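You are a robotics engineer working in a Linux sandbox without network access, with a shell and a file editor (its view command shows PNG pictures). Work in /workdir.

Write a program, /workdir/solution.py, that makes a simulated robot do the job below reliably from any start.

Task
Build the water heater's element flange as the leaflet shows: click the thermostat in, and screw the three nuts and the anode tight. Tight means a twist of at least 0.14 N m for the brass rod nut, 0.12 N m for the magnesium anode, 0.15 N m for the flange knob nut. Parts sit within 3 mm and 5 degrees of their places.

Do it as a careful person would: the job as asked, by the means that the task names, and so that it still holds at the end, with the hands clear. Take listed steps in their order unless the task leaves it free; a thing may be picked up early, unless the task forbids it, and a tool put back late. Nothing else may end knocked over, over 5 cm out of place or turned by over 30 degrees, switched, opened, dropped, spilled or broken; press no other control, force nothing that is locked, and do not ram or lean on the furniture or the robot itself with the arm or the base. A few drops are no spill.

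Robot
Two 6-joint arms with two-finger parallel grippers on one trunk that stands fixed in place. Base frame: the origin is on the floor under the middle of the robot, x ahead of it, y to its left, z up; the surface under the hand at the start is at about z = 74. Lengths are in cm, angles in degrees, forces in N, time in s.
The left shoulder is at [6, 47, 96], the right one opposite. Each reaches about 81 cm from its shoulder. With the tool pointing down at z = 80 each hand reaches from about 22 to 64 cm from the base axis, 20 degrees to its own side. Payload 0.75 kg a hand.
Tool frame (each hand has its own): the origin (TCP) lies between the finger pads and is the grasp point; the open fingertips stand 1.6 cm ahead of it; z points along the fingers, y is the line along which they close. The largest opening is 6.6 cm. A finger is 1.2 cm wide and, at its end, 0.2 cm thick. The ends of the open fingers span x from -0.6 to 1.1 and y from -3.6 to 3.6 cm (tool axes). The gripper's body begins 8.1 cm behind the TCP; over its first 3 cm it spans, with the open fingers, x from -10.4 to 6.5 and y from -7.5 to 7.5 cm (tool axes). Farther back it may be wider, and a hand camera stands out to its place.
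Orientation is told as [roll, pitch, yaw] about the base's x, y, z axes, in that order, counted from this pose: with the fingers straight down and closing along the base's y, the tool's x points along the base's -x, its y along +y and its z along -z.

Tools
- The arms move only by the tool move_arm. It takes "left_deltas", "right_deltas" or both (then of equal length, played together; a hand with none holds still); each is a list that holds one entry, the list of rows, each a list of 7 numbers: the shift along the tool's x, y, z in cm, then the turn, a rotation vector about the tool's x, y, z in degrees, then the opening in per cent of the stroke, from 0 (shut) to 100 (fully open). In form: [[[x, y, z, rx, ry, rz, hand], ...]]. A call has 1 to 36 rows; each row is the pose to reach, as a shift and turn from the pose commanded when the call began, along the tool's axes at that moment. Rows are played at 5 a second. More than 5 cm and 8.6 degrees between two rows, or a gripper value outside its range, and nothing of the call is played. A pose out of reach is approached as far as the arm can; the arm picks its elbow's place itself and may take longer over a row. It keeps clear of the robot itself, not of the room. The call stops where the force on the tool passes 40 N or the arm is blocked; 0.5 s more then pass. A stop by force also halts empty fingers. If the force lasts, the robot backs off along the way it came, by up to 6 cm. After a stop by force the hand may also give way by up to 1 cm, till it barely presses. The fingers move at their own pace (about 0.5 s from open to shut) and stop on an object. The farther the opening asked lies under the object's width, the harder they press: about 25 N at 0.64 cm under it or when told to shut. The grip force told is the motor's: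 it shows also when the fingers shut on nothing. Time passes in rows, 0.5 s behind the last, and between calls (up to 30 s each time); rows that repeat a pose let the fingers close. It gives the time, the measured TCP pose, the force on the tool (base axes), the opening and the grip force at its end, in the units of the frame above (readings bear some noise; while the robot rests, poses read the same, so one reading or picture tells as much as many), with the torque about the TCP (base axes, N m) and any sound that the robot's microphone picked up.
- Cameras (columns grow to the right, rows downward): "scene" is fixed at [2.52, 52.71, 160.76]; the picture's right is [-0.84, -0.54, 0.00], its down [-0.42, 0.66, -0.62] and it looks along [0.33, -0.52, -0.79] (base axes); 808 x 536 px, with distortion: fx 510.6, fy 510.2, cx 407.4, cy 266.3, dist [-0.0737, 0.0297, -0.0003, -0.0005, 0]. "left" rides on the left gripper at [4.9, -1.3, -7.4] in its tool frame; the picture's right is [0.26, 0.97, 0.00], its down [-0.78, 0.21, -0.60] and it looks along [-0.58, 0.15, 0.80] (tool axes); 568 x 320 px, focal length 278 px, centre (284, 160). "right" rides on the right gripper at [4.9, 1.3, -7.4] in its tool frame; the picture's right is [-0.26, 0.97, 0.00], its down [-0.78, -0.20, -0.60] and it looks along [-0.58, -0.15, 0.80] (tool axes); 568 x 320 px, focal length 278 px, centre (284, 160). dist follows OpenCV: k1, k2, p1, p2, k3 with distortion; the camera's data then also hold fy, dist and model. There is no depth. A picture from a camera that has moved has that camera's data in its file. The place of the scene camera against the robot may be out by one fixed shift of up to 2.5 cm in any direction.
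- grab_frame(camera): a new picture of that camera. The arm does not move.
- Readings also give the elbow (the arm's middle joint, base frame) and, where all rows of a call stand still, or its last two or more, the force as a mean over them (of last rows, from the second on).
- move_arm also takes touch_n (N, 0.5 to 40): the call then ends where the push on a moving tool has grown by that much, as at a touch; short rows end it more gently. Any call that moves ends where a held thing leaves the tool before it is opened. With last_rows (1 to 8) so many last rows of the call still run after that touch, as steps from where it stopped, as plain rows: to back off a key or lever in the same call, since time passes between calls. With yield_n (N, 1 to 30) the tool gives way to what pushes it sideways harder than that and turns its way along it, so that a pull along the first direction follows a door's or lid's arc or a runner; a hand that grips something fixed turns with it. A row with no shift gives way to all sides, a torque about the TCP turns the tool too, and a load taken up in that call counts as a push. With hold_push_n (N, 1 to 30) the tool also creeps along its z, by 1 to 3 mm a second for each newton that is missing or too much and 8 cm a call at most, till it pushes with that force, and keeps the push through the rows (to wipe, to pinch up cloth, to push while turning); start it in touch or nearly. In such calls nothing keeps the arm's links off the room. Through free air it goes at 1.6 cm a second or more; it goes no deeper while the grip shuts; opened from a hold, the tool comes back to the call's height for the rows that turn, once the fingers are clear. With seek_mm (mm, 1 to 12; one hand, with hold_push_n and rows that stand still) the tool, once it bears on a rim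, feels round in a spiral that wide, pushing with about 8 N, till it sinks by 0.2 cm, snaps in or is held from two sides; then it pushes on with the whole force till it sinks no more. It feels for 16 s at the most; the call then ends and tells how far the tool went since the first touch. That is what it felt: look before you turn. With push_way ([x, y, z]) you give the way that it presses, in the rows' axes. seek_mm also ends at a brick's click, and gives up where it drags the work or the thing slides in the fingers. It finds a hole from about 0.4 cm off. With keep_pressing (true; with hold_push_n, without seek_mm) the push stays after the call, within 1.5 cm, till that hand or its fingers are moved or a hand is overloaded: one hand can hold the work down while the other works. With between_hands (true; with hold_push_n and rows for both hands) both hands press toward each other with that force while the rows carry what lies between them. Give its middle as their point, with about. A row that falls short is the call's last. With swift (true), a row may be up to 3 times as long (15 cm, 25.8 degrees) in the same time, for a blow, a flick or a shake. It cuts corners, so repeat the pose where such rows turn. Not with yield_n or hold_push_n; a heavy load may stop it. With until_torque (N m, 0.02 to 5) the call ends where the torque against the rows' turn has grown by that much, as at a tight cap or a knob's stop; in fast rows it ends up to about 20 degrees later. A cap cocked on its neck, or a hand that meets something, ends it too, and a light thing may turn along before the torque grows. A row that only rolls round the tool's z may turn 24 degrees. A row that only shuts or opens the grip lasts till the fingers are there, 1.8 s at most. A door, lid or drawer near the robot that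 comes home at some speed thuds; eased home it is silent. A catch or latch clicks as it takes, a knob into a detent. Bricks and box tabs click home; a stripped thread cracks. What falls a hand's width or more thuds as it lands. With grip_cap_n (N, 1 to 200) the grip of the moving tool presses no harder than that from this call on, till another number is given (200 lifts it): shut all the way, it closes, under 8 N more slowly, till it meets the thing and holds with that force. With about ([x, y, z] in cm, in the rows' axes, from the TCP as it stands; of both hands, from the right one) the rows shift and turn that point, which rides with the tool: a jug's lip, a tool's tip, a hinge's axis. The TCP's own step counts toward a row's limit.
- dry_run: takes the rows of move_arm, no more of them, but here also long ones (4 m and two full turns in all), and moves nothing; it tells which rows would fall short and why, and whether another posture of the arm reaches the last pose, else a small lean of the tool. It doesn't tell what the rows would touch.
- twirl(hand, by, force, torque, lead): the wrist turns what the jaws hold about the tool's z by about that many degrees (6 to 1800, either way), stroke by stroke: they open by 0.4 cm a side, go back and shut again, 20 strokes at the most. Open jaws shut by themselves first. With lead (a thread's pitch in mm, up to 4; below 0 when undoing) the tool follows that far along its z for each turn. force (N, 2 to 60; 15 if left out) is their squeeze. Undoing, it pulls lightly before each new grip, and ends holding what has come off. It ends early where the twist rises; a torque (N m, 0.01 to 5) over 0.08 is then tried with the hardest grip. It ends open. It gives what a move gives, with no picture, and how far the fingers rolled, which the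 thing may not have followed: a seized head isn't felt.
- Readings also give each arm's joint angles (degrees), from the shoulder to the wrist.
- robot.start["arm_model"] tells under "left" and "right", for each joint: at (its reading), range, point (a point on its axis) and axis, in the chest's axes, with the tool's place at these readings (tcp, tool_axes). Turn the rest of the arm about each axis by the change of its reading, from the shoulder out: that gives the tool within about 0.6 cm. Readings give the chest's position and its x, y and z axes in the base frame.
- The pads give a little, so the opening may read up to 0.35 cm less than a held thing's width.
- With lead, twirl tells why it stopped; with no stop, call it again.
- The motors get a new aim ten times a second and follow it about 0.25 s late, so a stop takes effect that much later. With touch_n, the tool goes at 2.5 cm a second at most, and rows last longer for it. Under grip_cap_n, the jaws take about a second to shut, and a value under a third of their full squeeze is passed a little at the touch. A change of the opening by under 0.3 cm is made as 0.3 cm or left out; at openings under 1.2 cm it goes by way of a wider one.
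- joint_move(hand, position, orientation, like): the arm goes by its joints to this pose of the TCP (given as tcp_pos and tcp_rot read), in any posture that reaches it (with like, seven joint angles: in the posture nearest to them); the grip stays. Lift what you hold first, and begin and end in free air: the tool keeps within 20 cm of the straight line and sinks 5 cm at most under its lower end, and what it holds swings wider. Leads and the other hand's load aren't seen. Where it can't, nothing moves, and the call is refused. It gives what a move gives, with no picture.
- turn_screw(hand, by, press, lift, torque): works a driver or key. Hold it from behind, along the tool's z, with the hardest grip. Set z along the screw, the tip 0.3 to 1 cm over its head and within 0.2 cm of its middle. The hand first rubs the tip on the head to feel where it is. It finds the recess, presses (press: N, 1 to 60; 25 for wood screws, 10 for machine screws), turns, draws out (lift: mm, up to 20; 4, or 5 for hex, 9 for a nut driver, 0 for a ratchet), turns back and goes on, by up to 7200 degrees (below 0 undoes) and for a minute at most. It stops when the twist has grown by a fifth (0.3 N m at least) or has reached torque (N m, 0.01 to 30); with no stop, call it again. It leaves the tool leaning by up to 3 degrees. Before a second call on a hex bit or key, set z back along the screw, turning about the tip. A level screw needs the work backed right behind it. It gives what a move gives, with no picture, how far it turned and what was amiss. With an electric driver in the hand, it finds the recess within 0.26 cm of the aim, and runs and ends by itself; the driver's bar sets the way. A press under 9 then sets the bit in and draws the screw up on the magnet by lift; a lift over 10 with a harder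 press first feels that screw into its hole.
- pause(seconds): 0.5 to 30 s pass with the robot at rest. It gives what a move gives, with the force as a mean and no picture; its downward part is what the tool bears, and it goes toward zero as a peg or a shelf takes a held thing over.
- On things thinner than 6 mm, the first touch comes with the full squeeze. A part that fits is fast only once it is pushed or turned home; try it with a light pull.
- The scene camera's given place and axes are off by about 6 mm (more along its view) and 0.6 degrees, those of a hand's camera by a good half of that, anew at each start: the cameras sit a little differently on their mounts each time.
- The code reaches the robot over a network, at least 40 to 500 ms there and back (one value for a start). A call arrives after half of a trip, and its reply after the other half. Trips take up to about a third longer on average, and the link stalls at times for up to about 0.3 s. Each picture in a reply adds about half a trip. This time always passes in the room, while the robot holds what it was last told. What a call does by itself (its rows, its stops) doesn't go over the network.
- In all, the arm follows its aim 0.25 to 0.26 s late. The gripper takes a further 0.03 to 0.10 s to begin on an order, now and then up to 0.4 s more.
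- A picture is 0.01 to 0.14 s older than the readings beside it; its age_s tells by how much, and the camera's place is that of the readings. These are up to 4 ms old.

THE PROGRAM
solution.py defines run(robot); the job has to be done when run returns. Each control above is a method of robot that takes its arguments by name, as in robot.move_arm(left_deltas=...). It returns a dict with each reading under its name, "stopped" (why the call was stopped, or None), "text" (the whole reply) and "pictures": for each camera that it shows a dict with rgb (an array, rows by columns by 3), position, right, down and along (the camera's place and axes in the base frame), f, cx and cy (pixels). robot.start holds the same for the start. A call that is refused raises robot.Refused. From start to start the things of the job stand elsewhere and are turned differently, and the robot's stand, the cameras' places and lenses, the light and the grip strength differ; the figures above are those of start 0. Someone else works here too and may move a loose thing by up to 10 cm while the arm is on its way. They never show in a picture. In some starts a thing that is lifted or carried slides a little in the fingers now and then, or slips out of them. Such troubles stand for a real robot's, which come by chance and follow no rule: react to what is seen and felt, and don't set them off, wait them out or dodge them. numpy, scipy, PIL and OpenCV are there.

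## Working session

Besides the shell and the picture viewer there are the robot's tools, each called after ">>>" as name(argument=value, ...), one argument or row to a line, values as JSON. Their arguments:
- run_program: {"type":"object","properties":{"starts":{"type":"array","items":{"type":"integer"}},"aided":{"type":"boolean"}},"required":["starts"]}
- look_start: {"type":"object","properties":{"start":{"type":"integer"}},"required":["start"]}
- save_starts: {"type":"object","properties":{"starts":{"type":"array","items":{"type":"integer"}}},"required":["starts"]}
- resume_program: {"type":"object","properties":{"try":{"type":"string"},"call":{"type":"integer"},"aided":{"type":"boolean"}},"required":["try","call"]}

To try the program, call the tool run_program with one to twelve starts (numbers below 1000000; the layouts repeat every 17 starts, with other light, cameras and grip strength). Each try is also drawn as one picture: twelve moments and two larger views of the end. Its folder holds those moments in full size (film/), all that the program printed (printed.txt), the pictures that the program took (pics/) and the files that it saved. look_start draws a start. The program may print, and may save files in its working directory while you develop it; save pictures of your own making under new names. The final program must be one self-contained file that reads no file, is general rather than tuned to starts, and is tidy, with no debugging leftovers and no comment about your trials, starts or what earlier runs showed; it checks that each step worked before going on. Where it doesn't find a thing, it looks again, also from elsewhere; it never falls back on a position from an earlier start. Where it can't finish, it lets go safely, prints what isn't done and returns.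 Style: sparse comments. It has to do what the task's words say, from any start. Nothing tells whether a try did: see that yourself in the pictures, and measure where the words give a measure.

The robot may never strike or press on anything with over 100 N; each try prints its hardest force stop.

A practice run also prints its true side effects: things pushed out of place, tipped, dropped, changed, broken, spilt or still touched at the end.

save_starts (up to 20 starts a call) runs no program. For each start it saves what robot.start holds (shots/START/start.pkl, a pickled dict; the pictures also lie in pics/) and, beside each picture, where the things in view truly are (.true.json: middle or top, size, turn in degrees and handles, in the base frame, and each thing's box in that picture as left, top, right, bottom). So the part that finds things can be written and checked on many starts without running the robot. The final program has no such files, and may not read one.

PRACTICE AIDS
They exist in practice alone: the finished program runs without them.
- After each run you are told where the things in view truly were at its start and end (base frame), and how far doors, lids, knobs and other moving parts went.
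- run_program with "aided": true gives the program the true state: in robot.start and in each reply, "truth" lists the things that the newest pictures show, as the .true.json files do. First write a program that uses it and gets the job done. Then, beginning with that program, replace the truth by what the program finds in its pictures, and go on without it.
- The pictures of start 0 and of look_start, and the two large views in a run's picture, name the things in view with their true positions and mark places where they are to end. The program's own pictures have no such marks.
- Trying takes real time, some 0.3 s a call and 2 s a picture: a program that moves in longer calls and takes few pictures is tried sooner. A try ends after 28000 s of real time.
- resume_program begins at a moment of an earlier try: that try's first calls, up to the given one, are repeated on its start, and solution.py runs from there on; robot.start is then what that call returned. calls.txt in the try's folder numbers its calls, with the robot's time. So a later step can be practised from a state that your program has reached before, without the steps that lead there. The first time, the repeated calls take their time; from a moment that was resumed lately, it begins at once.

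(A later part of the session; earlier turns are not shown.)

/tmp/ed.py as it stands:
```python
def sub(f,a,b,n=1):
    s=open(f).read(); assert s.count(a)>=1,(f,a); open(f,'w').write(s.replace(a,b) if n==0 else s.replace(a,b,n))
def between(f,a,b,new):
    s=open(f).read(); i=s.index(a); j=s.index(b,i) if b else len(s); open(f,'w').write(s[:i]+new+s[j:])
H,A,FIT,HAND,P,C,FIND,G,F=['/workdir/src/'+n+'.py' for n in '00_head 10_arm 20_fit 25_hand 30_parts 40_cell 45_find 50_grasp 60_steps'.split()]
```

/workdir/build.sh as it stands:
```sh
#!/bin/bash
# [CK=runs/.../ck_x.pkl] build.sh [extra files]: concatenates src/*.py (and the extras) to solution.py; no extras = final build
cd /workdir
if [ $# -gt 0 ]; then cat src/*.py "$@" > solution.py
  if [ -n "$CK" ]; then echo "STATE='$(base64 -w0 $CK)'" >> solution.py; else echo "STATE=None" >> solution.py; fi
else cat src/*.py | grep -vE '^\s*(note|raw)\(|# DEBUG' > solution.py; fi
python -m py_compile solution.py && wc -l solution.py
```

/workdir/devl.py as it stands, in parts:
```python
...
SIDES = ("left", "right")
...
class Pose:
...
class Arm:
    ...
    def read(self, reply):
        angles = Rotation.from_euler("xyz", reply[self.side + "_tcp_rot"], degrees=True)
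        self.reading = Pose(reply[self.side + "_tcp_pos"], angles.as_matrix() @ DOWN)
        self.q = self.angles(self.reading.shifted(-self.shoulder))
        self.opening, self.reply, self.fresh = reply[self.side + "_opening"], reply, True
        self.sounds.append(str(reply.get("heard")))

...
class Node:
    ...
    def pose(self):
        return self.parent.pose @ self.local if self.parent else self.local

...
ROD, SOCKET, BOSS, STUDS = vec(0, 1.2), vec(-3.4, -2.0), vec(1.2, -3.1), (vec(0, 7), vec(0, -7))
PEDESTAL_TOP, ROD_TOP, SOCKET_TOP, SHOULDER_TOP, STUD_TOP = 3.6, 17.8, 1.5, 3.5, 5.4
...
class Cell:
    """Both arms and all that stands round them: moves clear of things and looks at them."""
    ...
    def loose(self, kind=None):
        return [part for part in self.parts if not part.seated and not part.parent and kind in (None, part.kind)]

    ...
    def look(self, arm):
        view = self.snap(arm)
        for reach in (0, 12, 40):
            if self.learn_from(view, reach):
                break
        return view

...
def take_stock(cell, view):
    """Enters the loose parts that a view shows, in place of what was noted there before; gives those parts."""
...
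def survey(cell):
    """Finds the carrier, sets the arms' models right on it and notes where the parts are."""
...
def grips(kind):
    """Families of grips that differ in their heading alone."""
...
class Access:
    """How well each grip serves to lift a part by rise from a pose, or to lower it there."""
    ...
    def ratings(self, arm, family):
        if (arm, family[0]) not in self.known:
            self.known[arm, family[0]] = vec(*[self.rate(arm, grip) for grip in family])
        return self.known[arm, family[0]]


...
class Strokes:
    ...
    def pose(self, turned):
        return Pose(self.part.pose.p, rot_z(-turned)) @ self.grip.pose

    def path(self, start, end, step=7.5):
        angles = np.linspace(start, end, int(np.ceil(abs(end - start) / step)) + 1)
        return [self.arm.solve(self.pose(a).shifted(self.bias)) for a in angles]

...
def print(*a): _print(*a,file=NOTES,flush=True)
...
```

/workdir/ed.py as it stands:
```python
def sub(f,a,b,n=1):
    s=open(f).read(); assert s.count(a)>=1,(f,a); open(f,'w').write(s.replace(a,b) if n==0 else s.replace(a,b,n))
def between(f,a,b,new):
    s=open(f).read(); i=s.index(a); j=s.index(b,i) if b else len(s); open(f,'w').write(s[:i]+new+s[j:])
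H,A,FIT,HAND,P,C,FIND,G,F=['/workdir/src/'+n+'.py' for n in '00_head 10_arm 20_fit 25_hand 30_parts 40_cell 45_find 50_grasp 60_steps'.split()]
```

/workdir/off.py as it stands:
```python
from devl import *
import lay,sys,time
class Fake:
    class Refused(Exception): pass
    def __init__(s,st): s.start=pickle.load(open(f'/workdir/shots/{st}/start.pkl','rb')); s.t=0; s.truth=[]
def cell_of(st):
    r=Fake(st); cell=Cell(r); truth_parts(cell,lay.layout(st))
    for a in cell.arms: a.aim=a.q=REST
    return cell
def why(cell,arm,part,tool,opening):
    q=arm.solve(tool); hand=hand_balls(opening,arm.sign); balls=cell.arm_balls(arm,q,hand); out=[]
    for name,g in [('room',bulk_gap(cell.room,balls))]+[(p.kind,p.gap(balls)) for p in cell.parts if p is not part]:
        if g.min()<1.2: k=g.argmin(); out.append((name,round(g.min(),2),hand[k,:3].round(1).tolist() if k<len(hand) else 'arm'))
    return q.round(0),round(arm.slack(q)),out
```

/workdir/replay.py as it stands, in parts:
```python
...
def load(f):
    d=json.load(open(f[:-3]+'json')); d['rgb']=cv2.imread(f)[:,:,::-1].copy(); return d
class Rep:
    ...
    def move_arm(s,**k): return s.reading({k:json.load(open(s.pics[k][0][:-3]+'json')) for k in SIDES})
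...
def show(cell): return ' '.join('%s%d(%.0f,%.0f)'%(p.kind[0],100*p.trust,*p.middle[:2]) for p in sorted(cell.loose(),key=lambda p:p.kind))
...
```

```bash
cd /workdir && grep -n "confirm" t15.py t19.py | head; tail -25 t19.py | cut -c1-200
```

```text
t15.py:16:g['track']=lambda c,p,v:1.0; g['sight']=lambda c,p,a:None; g['confirm']=lambda c,p,goal:p.part.put(goal); g['survey']=lambda c:None
t19.py:16:g['track']=lambda c,p,v:1.0; g['sight']=lambda c,p,a:None; g['confirm']=lambda c,p,goal:p.part.put(goal); g['survey']=lambda c:None
    if part.kind=='anode' or VERB:
        eye=(w.tool@w.eye).p; d=pose.p-eye; m=part.balls(pose,1.3)[:,:3]; m=m[m[:,2]<pose.p[2]+10]
        OUT.append('[h%d w%d d%d vis%.2f]'%(bearing(arm.tool.R[:,2]),bearing(d),np.linalg.norm(d),cell.in_sight(w,w.aim,m,[part]+kind(cell,'cup'))))
oldbring=bring_over
def bring_over(cell,plan,above,below,distance):
    oldbring(cell,plan,above,below,distance)
    path=[plan.arm.solve(plan.goal.toward(above,s)@plan.grip.pose) for s in np.linspace(0,1,25)]
    gs=[cell.gaps(plan.arm,path,o,[plan.part],loaded=False).min() for o in (plan.grip.opening,plan.grip.width)]
    OUT.append("<h%d t%d %.2f %.2f%s>"%(bearing(plan.arm.tool.R[:,2]),plan.grip.tilt,*gs," LOW" if gs[1]<0.35 else ""))
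g.update(note=note,inspect=inspect,watch=watch,bring_over=bring_over)
def lying(cell,st):
    for t in lay.layout(st):
        k=KIND.get(t['name'])
        if k and k!='carrier' and t['tilt']>60:
            p=min(cell.loose(k),key=lambda p:np.linalg.norm(p.middle+cell.C-t['centre'])); p.put(resting(p,p.middle,rot_z(t['yaw']+90)@rot_y(90)))
rng=np.random.default_rng(int(args[0]))
for st in map(int,args[1:]) if args[1:] else range(17):
    cell=cell_of(st); t0=time.time(); OUT.clear(); T[0]=0; lying(cell,st)
    cell.errors[:6]=rng.normal(0,1,6)*cell.arms[0].spread[:6]; cell.errors[18:24]=rng.normal(0,1,6)*cell.arms[0].spread[:6]; cell.calibrate(cell.errors)
    cell.leaflet_span=[-18,20]; cell.furnish()
    for h,k in (('cup','anode'),('tray','thermostat')): c=kind(cell,h)[0]; c.put(c.pose,kind(cell,k)[0])
    try:
        for name,step in leaflet(cell)[:int(os.environ.get("N",20))]: step()
    except Exception as e: OUT.append('FAIL %s %s'%(name,traceback.format_exc()[-300:] if not isinstance(e,Trouble) else e))
    _print(st,' '.join(OUT),cell.carrier.pose.p,round(cell.carrier.pose.yaw,1),kind(cell,'anode')[0].pose.p,'%.0fs cpu %.0fs'%(T[0],time.time()-t0),flush=True)
```

```bash
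cd /workdir && sed -i "16s/$/; g['flatness']=lambda c,p,goal:1.0/" t15.py t19.py && (timeout 200 python t19.py 5 2 4 2>&1 | cut -c250-900 > tmp/d1.txt &  timeout 200 python t19.py 5 3 6 2>&1 | cut -c250-900 > tmp/d2.txt; wait; cat tmp/d1.txt tmp/d2.txt); ./build.sh && cp solution.py tmp/final_v4.py && cp -r src tmp/src_v12 && diff tmp/final_v3.py solution.py; python -m pyflakes solution.py 2>&1 | head
```

```text
.86 <h80 t48 0.26 0.26 LOW> kL0.89 <h-120 t42 0.67 0.82> /l-70,70 kR0.86 <h80 t34 1.14 0.99> /r130,70 aR0.89 [h89 w7 d23 vis1.00] <h89 t32 3.27 3.24> /l0,100 [h-49 w32 d23 vis0.97] [0. 0. 0.] 0.0 [ 1.2  -3.1   5.03] 791s cpu 44s
75 <h70 t48 0.26 0.26 LOW> kL0.90 <h-70 t42 0.93 0.98> /l-30,70 kR0.89 <h70 t42 0.93 0.98> /r100,70 aR0.82 [h70 w-12 d26 vis0.83] <h70 t40 2.94 3.02> /r90,100 [h40 w-30 d23 vis0.42] [0. 0. 0.] 0.0 [ 1.2  -3.1   5.03] 778s cpu 35s
0 t53 0.28 0.28 LOW> kL0.76 <h-90 t50 1.47 1.01> /l-30,70 aR0.95 aL0.95 kR0.54 aR0.95 [h0 w-57 d37 vis1.00] <h0 t40 9.00 9.00> kR0.90 <h70 t42 0.93 0.98> /r90,70 aR0.79 [h70 w-12 d26 vis0.83] <h70 t48 2.93 3.00> /r80,80 [h40 w-30 d23 vis0.42] [0. 0. 0.] 0.0 [ 1.2  -3.1   5.03] 887s cpu 36s
0.26 0.26 LOW> kL0.89 <h-79 t34 1.14 0.99> /l-70,70 kR0.79 <h110 t57 0.84 0.89> /r130,70 aR0.89 [h89 w7 d23 vis1.00] <h89 t32 3.27 3.24> /l0,100 [h-49 w32 d23 vis0.97] [0. 0. 0.] 0.0 [ 1.2  -3.1   5.03] 743s cpu 30s
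2138 solution.py
1418c1418
<         if room > 0:
---
>         if room > -0.3:
1432c1432
<         # The lift slants away from what overhangs the part: the robot's platform, or the flange in its place.
---
>         # A part that seems sunk into the ground shows the arm's error there; the hand has that much more room.
1433a1434,1435
>         self.sunk = np.clip((ground_at(skin) - skin[:, 2]).max(), 0, 0.4)
>         # The lift slants away from what overhangs the part: the robot's platform, or the flange in its place.
1441c1443
<         tool = self.pose @ grip.pose
---
>         tool = self.pose.shifted(self.sunk * UP) @ grip.pose
1446c1448
<         return (roominess(self.cell, arm, self.part, poses, grip) - grip.cost - askew) * 0.75 ** bumps
---
>         return roominess(self.cell, arm, self.part, poses, grip) - grip.cost - askew - 0.15 * bumps
1677c1679
<         plan = Plan(start, end, 0.1)
---
>         plan = Plan(start, end, max(0.1 - 0.1 * cell.mishaps_near(part), -0.25))
1830a1833,1863
> def rubbing(arm, pose, along, across, force):
>     """A loop on which each finger in turn leans on what stands between them and is drawn along it."""
>     loop = [(-1, -1), (0, -1), (1, -1), (1, 0), (1, 1), (0, 1), (-1, 1), (-1, 0)]
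>     return [arm.strained(arm.solve(pose.shifted(a * along + b * across)), force * b * unit(across)) for a, b in loop]
> 
> 
> def flatness(cell, part, goal):
>     """How much better the gasket fits the pictures all round its spigot than with one side on top of it."""
>     views, scores = [cell.look(arm) for arm in cell.arms], []
>     for pose in [goal.shifted(0.5 * UP).turned(rot_z(heading) @ [5.3, 0, 0]) for heading in range(0, 360, 45)] + [goal]:
>         part.put(pose)
>         hits, share = cell.fit(part, views, [0.12, 0.12, 0.08, 0.7, 0.7, 2], (4, 3, 2, 2))
>         scores.append(share * hits / (hits + 4))
>     part.put(goal)
>     return scores[-1] - max(scores[:-1])
> 
> 
> def nudge_gasket(plan):
>     """Shoves the loose gasket to all sides, with the outer finger lower than the one over the spigot."""
>     arm, pose = plan.arm, at_height(plan.goal, 4.25) @ plan.grip.pose
>     outward = unit((pose(PAD) - plan.goal.p) * [1, 1, 0])
>     along = np.cross(UP, outward)
>     pose = pose.turned(15 * along, pose(PAD)).shifted(0.2 * outward)
>     arm.glide(pose.shifted(1.2 * UP), pace=1.2)
>     pose = pose.nudged(0.7 * arm.tool.step_to(arm.tool_at(arm.aim)))
>     arm.glide(pose, pace=0.4)
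>     loop = rubbing(arm, pose, 0.6 * along, 0.5 * outward, 2)
>     arm.play(loop + loop[::-1] + [arm.solve(pose)], pace=0.6, grip=plan.grip.width + 0.65, free=False)
>     withdraw(arm, plan.grip.opening)
> 
> 
1839d1871
<     recheck(cell, plan)
1841,1842c1873,1878
<     confirm(cell, plan, goal)
<     seat(part, goal)
---
>     # A gasket that has caught is not lifted again: it would jam on the spigot and take the flange along.
>     for least in (0.25, 0.22, 0.2, 0.17, 0.14):
>         if flatness(cell, part, goal) > least:
>             return seat(part, goal)
>         persist(cell, lambda: nudge_gasket(plan), 2)
>     raise Trouble("the gasket does not lie flat")
1922,1926c1958,1959
<         left = np.cross(UP, ahead)
<         loop = [(-1, -1), (0, -1), (1, -1), (1, 0), (1, 1), (0, 1), (-1, 1), (-1, 0)]
<         path = [arm.strained(arm.solve(pose.shifted((1.2 * a + 0.35) * ahead + 0.25 * b * left)), self.force * b * left)
<                 for a, b in loop]
<         arm.play(path * round(3.5 * turns) + [arm.solve(pose)], pace=1.5, grip=self.grip.width + 0.5, free=False)
---
>         loop = rubbing(arm, pose.shifted(0.35 * ahead), 1.2 * ahead, 0.25 * np.cross(UP, ahead), self.force)
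>         arm.play(loop * round(3.5 * turns) + [arm.solve(pose)], pace=1.5, grip=self.grip.width + 0.5, free=False)
python3.13: No module named pyflakes
```

>>> run_program(
  starts=[155,156,157,158,159,160,161,162,163,164,165,166],
  aided=false,
)

```text
start 155: the program ran to its end; ended at 1576 s after 755 calls; force stops 0; side effects: none; picture: runs/048_start155/film.png
truly, at the start (base frame, cm): ceramic element block middle [36.1, 42.3, 76.2], turned 99.0 degrees; ceramic element block middle [30.8, -0.3, 76.2], turned 159.0 degrees; ceramic element block middle [38.1, 19.4, 76.2], turned -114.0 degrees; ceramic element block middle [34.1, 28.4, 76.2], turned -105.0 degrees; ceramic element block middle [28.1, 37.0, 76.2], turned 58.0 degrees; sheathed flange middle [46.0, -18.1, 82.7], turned 103.0 degrees; flange gasket middle [38.4, -42.8, 75.5], turned -11.0 degrees; stem thermostat middle [34.5, 36.5, 81.1], turned -90.0 degrees; brass rod nut middle [55.0, 35.7, 75.6], turned 38.0 degrees; flange knob nut middle [23.8, 9.5, 76.1], turned -147.0 degrees; flange knob nut middle [23.5, -28.7, 76.1], turned -145.0 degrees; magnesium anode middle [50.5, -33.5, 84.2], turned -90.0 degrees; element carrier middle [43.5, 2.5, 83.8], turned -90.0 degrees; heater flange work board middle [40.5, 2.5, 76.7], turned -90.0 degrees; element flange leaflet middle [74.0, 11.0, 87.3], turned -99.0 degrees
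truly, at the end (base frame, cm): sheathed flange middle [42.9, 2.3, 86.3], turned -92.0 degrees; flange gasket middle [42.8, 2.3, 79.4], turned 154.0 degrees; flange knob nut middle [43.2, 9.3, 80.0], turned 126.0 degrees; flange knob nut middle [42.6, -4.7, 80.0], turned 29.0 degrees; magnesium anode middle [43.9, -0.9, 89.2], turned -1.0 degrees
Attempt 1: the left arm stopped: stopped in row 9 (left hand): the held thing left the tool; the commanded pose is now the measured one
The element flange is built.

start 156: the program ran to its end; ended at 1790 s after 897 calls; force stops 0; side effects: none; picture: runs/048_start156/film.png
truly, at the start (base frame, cm): ceramic element block middle [36.2, 16.1, 76.2], turned 178.0 degrees; ceramic element block middle [42.2, 27.4, 76.2], turned 12.0 degrees; ceramic element block middle [63.7, 30.9, 76.2], turned -74.0 degrees; ceramic element block middle [37.0, 36.4, 76.2], turned -39.0 degrees; ceramic element block middle [31.1, 23.9, 75.8], turned -9.0 degrees; sheathed flange middle [55.5, -19.0, 82.7], turned -90.0 degrees; flange gasket middle [54.8, -43.7, 75.3], turned 134.0 degrees; stem thermostat middle [44.5, 36.5, 81.1], turned -90.0 degrees; brass rod nut middle [40.2, 6.9, 75.6], turned -176.0 degrees; flange knob nut middle [65.2, -32.4, 76.1], turned -68.0 degrees; flange knob nut middle [44.4, 0.4, 76.1], turned -177.0 degrees; magnesium anode middle [60.5, -33.5, 84.2], turned -90.0 degrees; heater flange work board middle [50.5, 2.5, 76.7], turned -90.0 degrees; element carrier middle [53.5, 2.5, 83.8], turned -90.0 degrees
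truly, at the end (base frame, cm): sheathed flange middle [53.5, 2.4, 86.3], turned -91.0 degrees; flange gasket middle [53.5, 2.5, 79.4], turned -69.0 degrees; stem thermostat middle [50.0, 0.5, 82.2], turned -91.0 degrees; flange knob nut middle [53.4, -4.5, 80.0], turned 151.0 degrees; flange knob nut middle [53.5, 9.5, 80.0], turned -19.0 degrees; magnesium anode middle [54.6, -0.7, 89.2], turned -16.0 degrees
The element flange is built.

start 157: the program ran to its end; ended at 1455 s after 743 calls; force stops 0; side effects: none; picture: runs/048_start157/film.png
truly, at the start (base frame, cm): ceramic element block middle [37.4, -8.2, 76.2], turned -3.0 degrees; ceramic element block middle [56.9, 33.2, 76.2], turned 131.0 degrees; ceramic element block middle [32.7, 29.0, 76.2], turned -8.0 degrees; ceramic element block middle [57.3, 23.7, 76.2], turned 65.0 degrees; ceramic element block middle [48.1, 40.1, 76.2], turned 6.0 degrees; sheathed flange middle [49.2, -23.1, 82.7], turned 1.0 degrees; flange gasket middle [45.7, -42.8, 75.5], turned 41.0 degrees; stem thermostat middle [44.5, 31.5, 81.1], turned -90.0 degrees; brass rod nut middle [60.4, 15.9, 75.6], turned 130.0 degrees; flange knob nut middle [37.8, -21.7, 76.1], turned 132.0 degrees; flange knob nut middle [40.8, -1.3, 76.1], turned 99.0 degrees; magnesium anode middle [60.5, -38.5, 84.2], turned -90.0 degrees; heater flange work board middle [50.5, -2.5, 76.7], turned -90.0 degrees; element carrier middle [53.5, -2.5, 83.8], turned -90.0 degrees
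truly, at the end (base frame, cm): sheathed flange middle [53.2, -2.9, 86.3], turned -92.0 degrees; flange gasket middle [53.2, -2.9, 79.4], turned 0.0 degrees; flange knob nut middle [52.9, -9.8, 80.0], turned 154.0 degrees; flange knob nut middle [53.4, 4.2, 80.0], turned 6.0 degrees; magnesium anode middle [54.3, -6.0, 89.2], turned 0.0 degrees
Attempt 1: the block is not where it was
The element flange is built.

start 158: the program ran to its end; ended at 1782 s after 770 calls; force stops 0; side effects: none; picture: runs/048_start158/film.png
truly, at the start (base frame, cm): ceramic element block middle [52.1, 34.6, 76.2], turned 19.0 degrees; ceramic element block middle [45.8, 41.8, 76.2], turned 0.0 degrees; ceramic element block middle [60.9, 4.1, 76.2], turned -123.0 degrees; ceramic element block middle [39.2, 28.5, 76.2], turned -170.0 degrees; ceramic element block middle [29.8, 10.2, 76.2], turned -119.0 degrees; sheathed flange middle [50.5, -19.0, 82.7], turned -90.0 degrees; flange gasket middle [40.5, -38.5, 75.5], turned -105.0 degrees; stem thermostat middle [39.5, 36.5, 81.1], turned -90.0 degrees; brass rod nut middle [35.4, 44.7, 75.6], turned 58.0 degrees; flange knob nut middle [34.9, 3.4, 76.1], turned 153.0 degrees; flange knob nut middle [29.9, -4.7, 76.1], turned -99.0 degrees; magnesium anode middle [55.5, -33.5, 84.2], turned -90.0 degrees; heater flange work board middle [45.5, 2.5, 76.7], turned -90.0 degrees; element carrier middle [48.5, 2.5, 83.8], turned -90.0 degrees
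truly, at the end (base frame, cm): sheathed flange middle [48.8, 2.6, 86.3], turned -90.0 degrees; flange gasket middle [48.8, 2.7, 79.4], turned -152.0 degrees; stem thermostat middle [45.5, 0.5, 82.1], turned -89.0 degrees; flange knob nut middle [48.7, 9.6, 80.0], turned -66.0 degrees; flange knob nut middle [48.9, -4.4, 80.0], turned 58.0 degrees; magnesium anode middle [50.0, -0.5, 89.2], turned 0.0 degrees
Attempt 1: the right arm stopped: stopped in row 20 (right hand): the held thing left the tool; the commanded pose is now the measured one
The element flange is built.

start 159: the program ran to its end; ended at 1653 s after 810 calls; force stops 0; side effects: none; picture: runs/048_start159/film.png
truly, at the start (base frame, cm): ceramic element block middle [24.4, 22.1, 76.2], turned 90.0 degrees; ceramic element block middle [25.9, 40.1, 76.2], turned 65.0 degrees; ceramic element block middle [32.6, 7.9, 76.2], turned -170.0 degrees; ceramic element block middle [48.8, 34.4, 76.2], turned 88.0 degrees; ceramic element block middle [39.9, 37.9, 76.2], turned 73.0 degrees; sheathed flange middle [45.5, -19.0, 82.7], turned -90.0 degrees; flange gasket middle [39.6, -37.0, 75.5], turned 143.0 degrees; stem thermostat middle [34.5, 36.5, 81.1], turned -90.0 degrees; brass rod nut middle [39.1, 31.6, 75.6], turned 173.0 degrees; flange knob nut middle [19.3, -2.8, 75.2], turned -92.0 degrees; flange knob nut middle [29.4, -4.7, 76.1], turned 131.0 degrees; magnesium anode middle [50.5, -33.5, 84.2], turned -90.0 degrees; element carrier middle [43.5, 2.5, 83.8], turned -90.0 degrees; heater flange work board middle [40.5, 2.5, 76.7], turned -90.0 degrees
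truly, at the end (base frame, cm): sheathed flange middle [43.1, 2.3, 86.3], turned -91.0 degrees; flange gasket middle [43.1, 2.3, 79.4], turned 112.0 degrees; flange knob nut middle [42.9, -4.8, 80.0], turned 49.0 degrees; flange knob nut middle [43.3, 9.2, 80.0], turned 23.0 degrees; magnesium anode middle [44.2, -0.8, 89.2], turned 0.0 degrees
Attempt 1: the block is not where it was
Attempt 1: the right arm stopped: stopped in row 4 (right hand): the arm was blocked; the commanded pose is now the measured one
The element flange is built.

start 160: the program ran to its end; ended at 1532 s after 786 calls; force stops 0; side effects: none; picture: runs/048_start160/film.png
truly, at the start (base frame, cm): ceramic element block middle [29.2, 3.6, 76.2], turned 101.0 degrees; ceramic element block middle [31.5, 27.7, 76.2], turned 137.0 degrees; ceramic element block middle [36.7, 9.6, 76.2], turned 45.0 degrees; ceramic element block middle [47.9, 31.1, 76.2], turned -179.0 degrees; ceramic element block middle [55.6, 31.1, 76.2], turned 75.0 degrees; sheathed flange middle [50.5, -19.0, 82.7], turned -90.0 degrees; flange gasket middle [45.7, -41.7, 75.5], turned 172.0 degrees; stem thermostat middle [39.5, 36.5, 81.1], turned -90.0 degrees; brass rod nut middle [59.5, 24.1, 75.6], turned -16.0 degrees; flange knob nut middle [32.0, -34.1, 76.1], turned -52.0 degrees; flange knob nut middle [59.4, -6.8, 76.1], turned -53.0 degrees; magnesium anode middle [55.5, -33.5, 84.2], turned -90.0 degrees; heater flange work board middle [45.5, 2.5, 76.7], turned -90.0 degrees; element carrier middle [48.5, 2.5, 83.8], turned -90.0 degrees
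truly, at the end (base frame, cm): sheathed flange middle [48.3, 2.4, 86.3], turned -91.0 degrees; flange gasket middle [48.2, 2.4, 79.4], turned -9.0 degrees; stem thermostat middle [44.9, 0.4, 82.2], turned -92.0 degrees; flange knob nut middle [48.2, -4.7, 80.0], turned -69.0 degrees; flange knob nut middle [48.5, 9.3, 80.0], turned -107.0 degrees; magnesium anode middle [49.4, -0.7, 89.2], turned -10.0 degrees
Attempt 1: the grip missed the block
The element flange is built.

start 161: the program ran to its end; ended at 1537 s after 767 calls; force stops 0; side effects: none; picture: runs/048_start161/film.png
truly, at the start (base frame, cm): ceramic element block middle [43.8, 37.4, 76.2], turned 131.0 degrees; ceramic element block middle [32.3, -9.9, 76.2], turned 155.0 degrees; ceramic element block middle [29.3, 33.6, 76.2], turned 128.0 degrees; ceramic element block middle [38.2, 11.0, 76.2], turned -81.0 degrees; ceramic element block middle [51.2, 31.6, 76.2], turned 21.0 degrees; sheathed flange middle [50.5, -24.0, 82.7], turned -90.0 degrees; flange gasket middle [33.0, -37.8, 75.5], turned 43.0 degrees; stem thermostat middle [39.5, 31.5, 81.1], turned -90.0 degrees; brass rod nut middle [36.6, 4.3, 75.6], turned -93.0 degrees; flange knob nut middle [46.9, 14.4, 76.1], turned -114.0 degrees; flange knob nut middle [67.0, -27.0, 75.2], turned -97.0 degrees; magnesium anode middle [55.5, -38.5, 84.2], turned -90.0 degrees; heater flange work board middle [45.5, -2.5, 76.7], turned -90.0 degrees; element carrier middle [48.5, -2.5, 83.8], turned -90.0 degrees; element flange leaflet middle [76.4, 4.5, 87.3], turned -94.0 degrees
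truly, at the end (base frame, cm): sheathed flange middle [48.3, -2.9, 86.3], turned -92.0 degrees; flange gasket middle [48.3, -2.9, 79.4], turned 8.0 degrees; stem thermostat middle [44.7, -4.6, 82.2], turned -92.0 degrees; flange knob nut middle [48.5, 4.2, 80.0], turned 41.0 degrees; flange knob nut middle [48.0, -9.8, 80.0], turned -95.0 degrees; magnesium anode middle [49.4, -6.0, 89.2], turned 4.0 degrees
The element flange is built.

start 162: the program ran to its end; ended at 1525 s after 786 calls; force stops 0; side effects: none; picture: runs/048_start162/film.png
truly, at the start (base frame, cm): ceramic element block middle [45.1, 31.7, 76.2], turned 76.0 degrees; ceramic element block middle [37.8, 41.9, 76.2], turned 166.0 degrees; ceramic element block middle [56.7, 8.2, 76.2], turned -73.0 degrees; ceramic element block middle [33.4, 22.1, 76.2], turned 37.0 degrees; ceramic element block middle [30.4, -0.4, 76.2], turned 159.0 degrees; sheathed flange middle [43.6, -21.3, 82.7], turned 80.0 degrees; flange gasket middle [26.7, -33.0, 75.5], turned -175.0 degrees; stem thermostat middle [34.5, 36.5, 81.1], turned -90.0 degrees; brass rod nut middle [51.8, 36.8, 75.6], turned 13.0 degrees; flange knob nut middle [55.1, -0.5, 76.1], turned -28.0 degrees; flange knob nut middle [27.1, 13.3, 76.1], turned 113.0 degrees; magnesium anode middle [50.5, -33.5, 84.2], turned -90.0 degrees; element carrier middle [43.5, 2.5, 83.8], turned -90.0 degrees; heater flange work board middle [40.5, 2.5, 76.7], turned -90.0 degrees; element flange leaflet middle [73.0, 0.8, 87.3], turned -92.0 degrees
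truly, at the end (base frame, cm): sheathed flange middle [43.3, 2.2, 86.3], turned -90.0 degrees; flange gasket middle [43.3, 2.1, 79.4], turned 130.0 degrees; flange knob nut middle [43.3, 9.3, 80.0], turned -128.0 degrees; flange knob nut middle [43.3, -4.7, 80.0], turned -100.0 degrees; magnesium anode middle [44.5, -0.9, 89.2], turned 0.0 degrees
The element flange is built.

start 163: the program ran to its end; ended at 113 s after 57 calls; force stops 0; side effects: none; picture: runs/048_start163/film.png
truly, at the start (base frame, cm): ceramic element block middle [49.6, 38.4, 76.2], turned 35.0 degrees; ceramic element block middle [38.8, 0.3, 76.2], turned 92.0 degrees; ceramic element block middle [62.1, -1.3, 76.2], turned 84.0 degrees; ceramic element block middle [27.7, 34.1, 76.2], turned -31.0 degrees; ceramic element block middle [33.1, 41.9, 76.2], turned -108.0 degrees; sheathed flange middle [52.5, -17.9, 82.7], turned 164.0 degrees; flange gasket middle [30.8, -22.0, 75.5], turned -68.0 degrees; stem thermostat middle [39.5, 36.5, 81.1], turned -90.0 degrees; brass rod nut middle [49.8, 22.2, 75.6], turned -169.0 degrees; flange knob nut middle [32.4, -32.0, 76.1], turned 78.0 degrees; flange knob nut middle [31.8, 0.8, 76.1], turned -99.0 degrees; magnesium anode middle [55.5, -33.5, 84.2], turned -90.0 degrees; heater flange work board middle [45.5, 2.5, 76.7], turned -90.0 degrees; element carrier middle [48.5, 2.5, 83.8], turned -90.0 degrees
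truly, at the end (base frame, cm): ceramic element block middle [49.6, 38.4, 76.2], turned 35.0 degrees; ceramic element block middle [38.8, 0.3, 76.2], turned 92.0 degrees; ceramic element block middle [62.1, -1.3, 76.2], turned 84.0 degrees; ceramic element block middle [27.7, 34.1, 76.2], turned -31.0 degrees; ceramic element block middle [33.1, 41.9, 76.2], turned -108.0 degrees; sheathed flange middle [52.5, -17.9, 82.7], turned 164.0 degrees; flange gasket middle [30.8, -22.0, 75.5], turned -68.0 degrees; stem thermostat middle [39.5, 36.5, 81.1], turned -90.0 degrees; brass rod nut middle [49.8, 22.2, 75.6], turned -169.0 degrees; flange knob nut middle [32.4, -32.0, 76.1], turned 78.0 degrees; flange knob nut middle [31.8, 0.8, 76.1], turned -99.0 degrees; magnesium anode middle [55.5, -33.5, 84.2], turned -90.0 degrees
Attempt 1: no grip for the thermostat
Attempt 2: no grip for the thermostat
Attempt 3: no grip for the thermostat
Attempt 4: no grip for the thermostat
Attempt 5: no grip for the thermostat
Attempt 6: no grip for the thermostat
Giving up: too many mishaps
Not done: thermostat, block 1, block 2, block 3, block 4, block 5, rod nut, flange, gasket, knob nut 1, knob nut 2, anode

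start 164: the program ran to its end; ended at 1441 s after 755 calls; force stops 0; side effects: none; picture: runs/048_start164/film.png
truly, at the start (base frame, cm): ceramic element block middle [55.8, 19.8, 76.2], turned 42.0 degrees; ceramic element block middle [65.8, 11.7, 76.2], turned 10.0 degrees; ceramic element block middle [37.2, 38.7, 76.2], turned -18.0 degrees; ceramic element block middle [56.7, 39.1, 76.2], turned -47.0 degrees; ceramic element block middle [37.5, 8.8, 76.2], turned 25.0 degrees; sheathed flange middle [58.4, -19.5, 82.7], turned -78.0 degrees; flange gasket middle [37.8, -27.8, 75.5], turned 79.0 degrees; stem thermostat middle [44.5, 36.5, 81.1], turned -90.0 degrees; brass rod nut middle [31.0, 24.5, 75.2], turned 97.0 degrees; flange knob nut middle [33.8, -7.9, 76.1], turned -167.0 degrees; flange knob nut middle [55.8, -42.2, 76.1], turned -123.0 degrees; magnesium anode middle [60.5, -33.5, 84.2], turned -90.0 degrees; element carrier middle [53.5, 2.5, 83.8], turned -90.0 degrees; heater flange work board middle [50.5, 2.5, 76.7], turned -90.0 degrees
truly, at the end (base frame, cm): sheathed flange middle [53.3, 2.3, 86.3], turned -91.0 degrees; flange gasket middle [53.4, 2.3, 79.4], turned 20.0 degrees; stem thermostat middle [50.0, 0.4, 82.2], turned -91.0 degrees; flange knob nut middle [53.6, 9.3, 80.0], turned 44.0 degrees; flange knob nut middle [53.3, -4.7, 80.0], turned 46.0 degrees; magnesium anode middle [54.5, -0.8, 89.2], turned -2.0 degrees
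The element flange is built.

start 165: the program ran to its end; ended at 1568 s after 771 calls; force stops 0; side effects: none; picture: runs/048_start165/film.png
truly, at the start (base frame, cm): ceramic element block middle [37.9, 25.6, 76.2], turned 10.0 degrees; ceramic element block middle [47.1, 23.4, 76.2], turned -109.0 degrees; ceramic element block middle [43.5, 45.2, 76.2], turned 148.0 degrees; ceramic element block middle [31.4, 0.9, 76.2], turned 89.0 degrees; ceramic element block middle [57.0, 27.5, 76.2], turned 149.0 degrees; sheathed flange middle [50.5, -19.0, 82.7], turned -90.0 degrees; flange gasket middle [31.5, -29.0, 75.5], turned -174.0 degrees; stem thermostat middle [39.5, 36.5, 81.1], turned -90.0 degrees; brass rod nut middle [32.6, 35.5, 75.6], turned 18.0 degrees; flange knob nut middle [36.3, -40.6, 76.1], turned -87.0 degrees; flange knob nut middle [55.1, -41.6, 76.1], turned 125.0 degrees; magnesium anode middle [55.5, -33.5, 84.2], turned -90.0 degrees; heater flange work board middle [45.5, 2.5, 76.7], turned -90.0 degrees; element carrier middle [48.5, 2.5, 83.8], turned -90.0 degrees
truly, at the end (base frame, cm): sheathed flange middle [48.4, 2.4, 86.3], turned -91.0 degrees; flange gasket middle [48.4, 2.3, 79.4], turned 112.0 degrees; stem thermostat middle [45.1, 0.4, 82.2], turned -91.0 degrees; flange knob nut middle [48.4, -4.6, 80.0], turned 35.0 degrees; flange knob nut middle [48.6, 9.4, 80.0], turned -95.0 degrees; magnesium anode middle [49.6, -0.7, 89.2], turned 0.0 degrees
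The element flange is built.

start 166: the program ran to its end; ended at 1828 s after 892 calls; force stops 2, the hardest at 40 N; side effects: none; picture: runs/048_start166/film.png
truly, at the start (base frame, cm): ceramic element block middle [23.8, 1.6, 76.2], turned -117.0 degrees; ceramic element block middle [37.9, 27.2, 76.2], turned -18.0 degrees; ceramic element block middle [32.4, 5.3, 76.2], turned -14.0 degrees; ceramic element block middle [47.3, 21.6, 76.2], turned -106.0 degrees; ceramic element block middle [22.8, 26.0, 76.2], turned -34.0 degrees; sheathed flange middle [49.1, -19.2, 82.7], turned 8.0 degrees; flange gasket middle [37.5, -41.6, 75.5], turned 158.0 degrees; stem thermostat middle [34.5, 36.5, 81.1], turned -90.0 degrees; brass rod nut middle [38.4, 39.8, 75.6], turned 82.0 degrees; flange knob nut middle [36.2, 18.3, 76.1], turned -121.0 degrees; flange knob nut middle [49.1, -38.2, 76.1], turned -68.0 degrees; magnesium anode middle [50.5, -33.5, 84.2], turned -90.0 degrees; element carrier middle [43.5, 2.5, 83.8], turned -90.0 degrees; heater flange work board middle [40.5, 2.5, 76.7], turned -90.0 degrees
truly, at the end (base frame, cm): sheathed flange middle [43.0, 2.2, 86.3], turned -91.0 degrees; flange gasket middle [42.9, 2.1, 79.4], turned 129.0 degrees; flange knob nut middle [43.1, 9.2, 80.0], turned -103.0 degrees; flange knob nut middle [42.9, -4.7, 80.0], turned 110.0 degrees; magnesium anode middle [44.1, -0.9, 89.2], turned 0.0 degrees
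Attempt 1: the block does not sit right in the fingers
Attempt 2: the block does not sit right in the fingers
While backing off: the left arm stopped: stopped in row 6 (left hand): the force on the tool passed its limit at 40 N (the readings are from after the stop); the commanded pose is now the measured one
While backing off: the left arm stopped: stopped in row 6 (left hand): the force on the tool passed its limit at 40 N (the readings are from after the stop); the commanded pose is now the measured one
While backing off: the left arm stopped: stopped in row 18 (left hand): the held thing left the tool; the commanded pose is now the measured one
Attempt 3: the block does not sit right in the fingers
The element flange is built.
```

```bash
cd /workdir; cat > tmp/q8.py <<'EOF'
import sys; sys.path.insert(0,'/workdir')
from replay import *
d='runs/048_start163'
r=Rep(d); cell=Cell(r); survey(cell); print(show(cell)); print([(p.kind,p.pose.p,round(p.pose.yaw)) for p in cell.parts if p.kind in ('tray','cup','thermostat')],cell.leaflet_span,cell.platform_edge)
print(cell.errors)
part=cell.loose('thermostat')[0]
goal=Pose([*SOCKET,1.0]); start,end=Access(cell,part,part.pose),Access(cell,part,goal,SOCKET_TOP+3.2-1)
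print(start.lift,start.sunk)
for fam in grips('thermostat'):
    for arm in cell.arms: print(fam[0].tilt,arm.side,start.ratings(arm,fam),end.ratings(arm,fam))
EOF
python tmp/q8.py; ls runs/048_start163/pics; cat replay.py | head -40
```

```text
000_left.json
000_left.png
000_right.json
000_right.png
000_scene.json
000_scene.png
005_left.json
005_left.png
010_right.json
010_right.png
011_scene.json
011_scene.png
013_left.json
013_left.png
016_left.json
016_left.png
018_left.json
018_left.png
021_left.json
021_left.png
023_left.json
023_left.png
026_left.json
026_left.png
028_left.json
028_left.png
031_left.json
031_left.png
033_left.json
033_left.png
037_right.json
037_right.png
040_right.json
040_right.png
042_right.json
042_right.png
045_right.json
045_right.png
047_right.json
047_right.png
050_right.json
050_right.png
052_right.json
052_right.png
055_scene.json
055_scene.png
058_left.json
058_left.png
060_left.json
060_left.png
063_left.json
063_left.png
065_left.json
065_left.png
068_left.json
068_left.png
070_left.json
070_left.png
# replays the survey of an unaided run from its pictures: python replay.py runs/DIR...
import sys,glob,json,os
from devl import *
import devl; g=devl.__dict__
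g['note']=lambda *a:None; g['raw']=lambda *a:None
from builtins import print
def load(f):
    d=json.load(open(f[:-3]+'json')); d['rgb']=cv2.imread(f)[:,:,::-1].copy(); return d
class Rep:
    class Refused(Exception): pass
    def __init__(s,d):
        s.pics={k:[] for k in ('left','right','scene')}
        for f in sorted(glob.glob(d+'/pics/*.png'))[:45]: s.pics[f.split('_')[-1][:-4]].append(f)
        first={k:load(v.pop(0)) for k,v in s.pics.items()}
        s0=pickle.load(open('shots/0/start.pkl','rb')); s.mount={}
        for k in SIDES:
            R=Rotation.from_euler('xyz',s0[k+'_tcp_rot'],degrees=True).as_matrix()@DOWN
            s.mount[k]=Pose(s0[k+'_tcp_pos'],R).inv@camera_pose(s0['pictures'][k])
        s.start={**s0,**s.reading(first),'pictures':first}
    def reading(s,pics):
        out={'stopped':None,'text':'','heard':None}
        for k in SIDES:
            p=camera_pose(pics[k])@s.mount[k].inv
            out.update({k+'_tcp_pos':p.p,k+'_tcp_rot':Rotation.from_matrix(p.R@DOWN).as_euler('xyz',degrees=True),k+'_opening':6.59})
        return out
    def move_arm(s,**k): return s.reading({k:json.load(open(s.pics[k][0][:-3]+'json')) for k in SIDES})
    joint_move=move_arm
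    def grab_frame(s,camera): s.last=s.pics[camera].pop(0); return {'pictures':{camera:load(s.last)}}
Arm.learn_drag=lambda s,m:None
def show(cell): return ' '.join('%s%d(%.0f,%.0f)'%(p.kind[0],100*p.trust,*p.middle[:2]) for p in sorted(cell.loose(),key=lambda p:p.kind))
if __name__=='__main__':
    old=take_stock
    def ts(cell,view):
        r=old(cell,view); print(os.path.basename(cell.robot.last),show(cell)); return r
    g['take_stock']=ts
    oldroute=Cell.route
    def route(s,arm,goal,margin=2.0):
        r=oldroute(s,arm,goal,margin)
        if r and s.loose('flange'):
            path=np.concatenate([np.linspace(a,b,20) for a,b in zip([arm.aim]+r,r)])Traceback (most recent call last):
  File "/workdir/tmp/q8.py", line 4, in <module>
    r=Rep(d); cell=Cell(r); survey(cell); print(show(cell)); print([(p.kind,p.pose.p,round(p.pose.yaw)) for p in cell.parts if p.kind in ('tray','cup','thermostat')],cell.leaflet_span,cell.platform_edge)
                            ~~~~~~^^^^^^
  File "/workdir/devl.py", line 1313, in survey
    for view in tour(cell, CARRIER_VIEWS):
                ~~~~^^^^^^^^^^^^^^^^^^^^^
  File "/workdir/devl.py", line 1268, in tour
    cell.travel(arm, REST)
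    ~~~~~~~~~~~^^^^^^^^^^^
  File "/workdir/devl.py", line 963, in travel
    (arm.play if arm.held else arm.venture)(route)
    ~~~~~~~~~~~~~~~~~~~~~~~~~~~~~~~~~~~~~~~^^^^^^^
  File "/workdir/devl.py", line 297, in venture
    self.play(route, pace=3.5)
    ~~~~~~~~~^^^^^^^^^^^^^^^^^
  File "/workdir/devl.py", line 258, in play
    self.send(commands + commands[-1:] * rest, options)
    ~~~~~~~~~^^^^^^^^^^^^^^^^^^^^^^^^^^^^^^^^^^^^^^^^^^
  File "/workdir/devl.py", line 272, in send
    reply = self.robot.move_arm(**{self.side + "_deltas": [rows]}, **options)
  File "/workdir/replay.py", line 26, in move_arm
    def move_arm(s,**k): return s.reading({k:json.load(open(s.pics[k][0][:-3]+'json')) for k in SIDES})
                                                            ~~~~~~~~~^^^
IndexError: list index out of range
```

View /workdir/runs/048_start163/film.png

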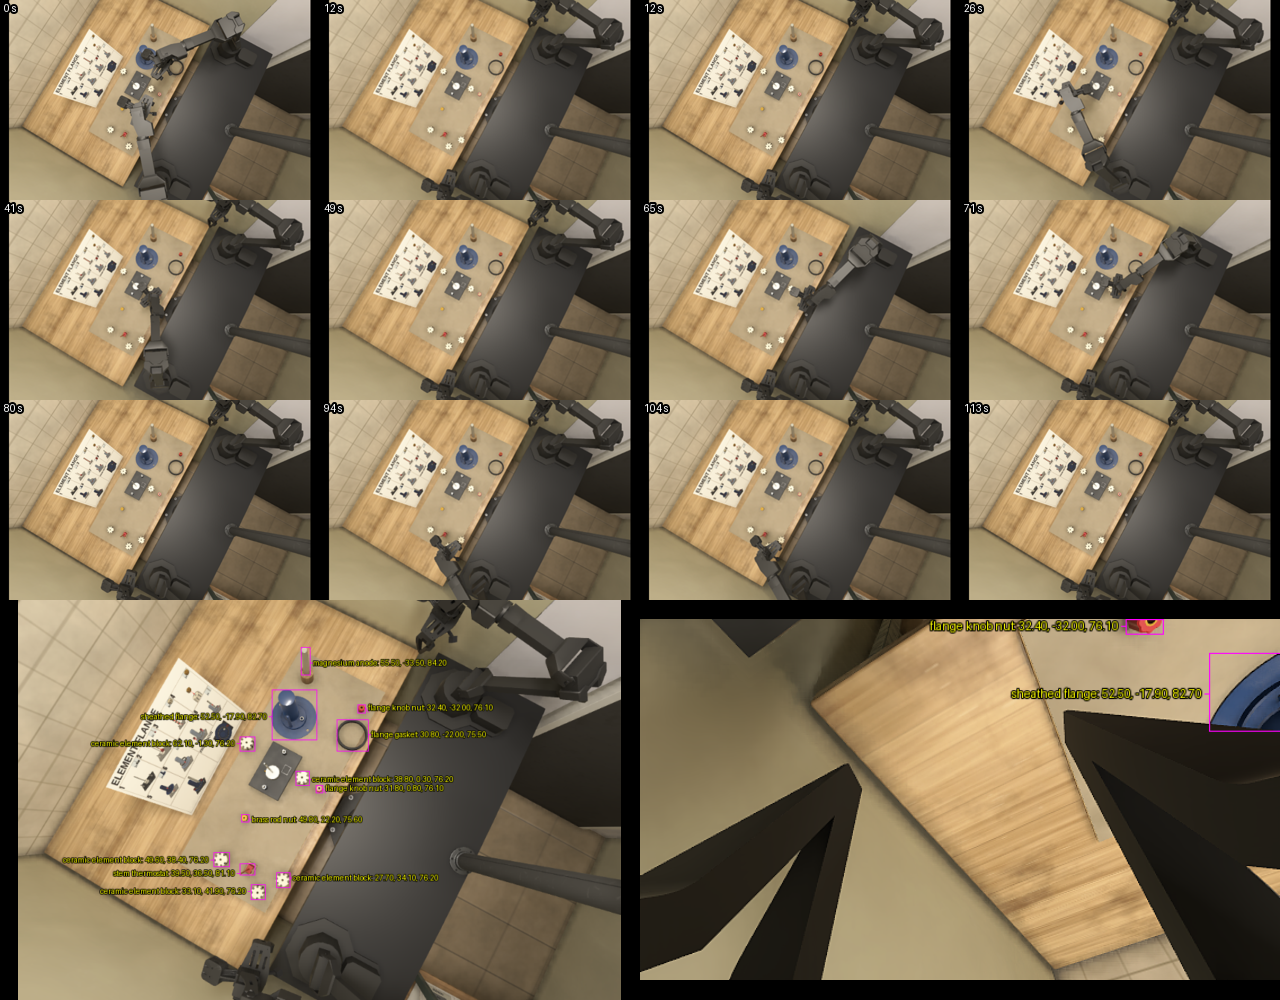

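```bash
cd /workdir && python - <<'EOF'
from ed import *
sub('replay.py',"json.load(open(s.pics[k][0][:-3]+'json')) for k in SIDES}","json.load(open((s.pics[k] or [s.any[k]])[0][:-3]+'json')) for k in SIDES}")
sub('replay.py',"        first={k:","        s.any={k:v[-1] for k,v in s.pics.items()}\n        first={k:")
EOF
cat >> tmp/q8.py <<'EOF'
arm=cell.arms[0]
for k in range(3):
    arm.read(r.move_arm()); part=cell.loose('thermostat')[0]; part.distance=np.inf
    view=cell.look(arm); take_stock(cell,view); print(r.last,show(cell),[(p.kind,p.pose.p,round(p.pose.yaw),round(p.pose.lean)) for p in cell.parts if p.kind in ('tray','thermostat')])
    part=cell.loose('thermostat')[0]; start=Access(cell,part,part.pose)
    for fam in grips('thermostat'): print(fam[0].tilt,start.ratings(arm,fam),end.ratings(arm,fam))
EOF
python tmp/q8.py
```

```text
a68(9,-36) a65(-26,29) b78(-15,39) b73(-10,-2) b80(13,-4) b58(-23,30) b71(-2,35) f76(4,-20) g87(-17,-26) k74(-16,-33) k79(-17,-2) k73(-14,-36) n87(1,20) n84(-1,19) t79(-9,33) t56(-12,33)
[('thermostat', array([-8.85, 32.63,  0.54]), 1), ('tray', array([-8.85, 32.63,  0.54]), 1), ('thermostat', array([-11.66,  32.87,  -0.  ]), 0), ('cup', array([  8.71, -36.06,  -0.  ]), 0)] [-16, 32] -31.027523049091958
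[-0.55 -0.24  0.03  2.3  -0.74  1.19  0.    0.32  0.02 -0.16  0.28  0.02  0.   -0.12 -0.12  0.05 -0.02 -0.02 -1.85 -0.33  0.27  4.96  0.39  2.14  0.   -0.31  0.11  0.13  0.16 -0.07 -0.02 -0.02 -0.09  0.03 -0.03 -0.01
 -0.34 -0.47  2.77]
[0. 0. 3.] 0.0
36 left [-0.57 -2.46 -1.   -2.48] [ 0.84 -1.   -1.   -2.42]
36 right [-1. -1. -1. -1.] [ 0.76 -0.35 -1.   -1.  ]
30 left [-1.3  -2.41 -1.03 -2.78] [ 0.52 -1.03 -1.03 -2.4 ]
30 right [-1.03 -1.03 -1.03 -1.03] [ 0.52  0.59 -1.03 -1.03]
43 left [-0.27 -2.52 -1.06 -2.55] [ 0.77 -1.06 -1.06 -2.54]
43 right [-1.06 -1.06 -1.06 -1.06] [ 0.69 -1.49 -1.06 -1.06]
50 left [-1.09 -2.56 -1.09 -2.58] [ 0.7  -1.09 -1.09 -2.97]
50 right [-1.09 -1.09 -1.09 -1.09] [ 0.63 -2.43 -1.09 -1.09]
56 left [-1.12 -2.59 -1.12 -2.62] [ 0.2  -1.12 -1.12 -3.68]
56 right [-1.12 -1.12 -1.12 -1.12] [-0.09 -2.15 -1.12 -1.12]
runs/048_start163/pics/058_left.png a68(9,-36) a65(-26,29) b73(-10,-2) b80(13,-4) b62(-21,32) b74(1,36) b68(-16,39) f76(4,-20) g87(-17,-26) k74(-16,-33) k79(-17,-2) k73(-14,-36) n87(1,20) n84(-1,19) t56(-12,33) t78(-9,34) [('thermostat', array([-11.66,  32.87,  -0.  ]), 0, 0), ('thermostat', array([-9.19, 34.  , -0.02]), -1, 0), ('tray', array([-9.19, 34.  , -0.02]), -1, 0)]
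36 [-0.24 -3.16 -1.   -4.02] [ 0.84 -1.   -1.   -2.42]
30 [ 0.44 -3.2  -1.03 -4.22] [ 0.52 -1.03 -1.03 -2.4 ]
43 [-1.06 -3.22 -1.06 -4.18] [ 0.77 -1.06 -1.06 -2.54]
50 [-1.09 -3.25 -1.09 -4.62] [ 0.7  -1.09 -1.09 -2.97]
56 [-1.12 -3.3  -1.12 -4.98] [ 0.2  -1.12 -1.12 -3.68]
runs/048_start163/pics/060_left.png a68(9,-36) a65(-26,29) b73(-10,-2) b80(13,-4) b59(1,36) b72(-21,32) b74(-16,39) f76(4,-20) g87(-17,-26) k74(-16,-33) k79(-17,-2) k73(-14,-36) n87(1,20) n84(-1,19) t56(-12,33) t77(-9,34) [('thermostat', array([-11.66,  32.87,  -0.  ]), 0, 0), ('thermostat', array([-9.21, 34.  , -0.03]), -1, 0), ('tray', array([-9.21, 34.  , -0.03]), -1, 0)]
36 [-0.24 -3.27 -1.   -4.03] [ 0.84 -1.   -1.   -2.42]
30 [ 0.44 -3.3  -1.03 -4.23] [ 0.52 -1.03 -1.03 -2.4 ]
43 [-1.06 -3.32 -1.06 -4.13] [ 0.77 -1.06 -1.06 -2.54]
50 [-1.09 -3.35 -1.09 -4.56] [ 0.7  -1.09 -1.09 -2.97]
56 [-1.12 -3.4  -1.12 -4.93] [ 0.2  -1.12 -1.12 -3.68]
runs/048_start163/pics/063_left.png a68(9,-36) a65(-26,29) b73(-10,-2) b80(13,-4) b75(-21,32) b59(1,36) b74(-16,39) f76(4,-20) g87(-17,-26) k74(-16,-33) k79(-17,-2) k73(-14,-36) n87(1,20) n84(-1,19) t56(-12,33) t79(-9,34) [('thermostat', array([-11.66,  32.87,  -0.  ]), 0, 0), ('thermostat', array([-9.19, 33.98, -0.05]), 0, 0), ('tray', array([-9.19, 33.98, -0.05]), 0, 0)]
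36 [-0.24 -3.19 -1.   -4.09] [ 0.84 -1.   -1.   -2.42]
30 [ 0.44 -3.22 -1.03 -4.29] [ 0.52 -1.03 -1.03 -2.4 ]
43 [-1.06 -3.25 -1.06 -3.99] [ 0.77 -1.06 -1.06 -2.54]
50 [-1.09 -3.28 -1.09 -4.42] [ 0.7  -1.09 -1.09 -2.97]
56 [-1.12 -3.32 -1.12 -4.79] [ 0.2  -1.12 -1.12 -3.68]
```

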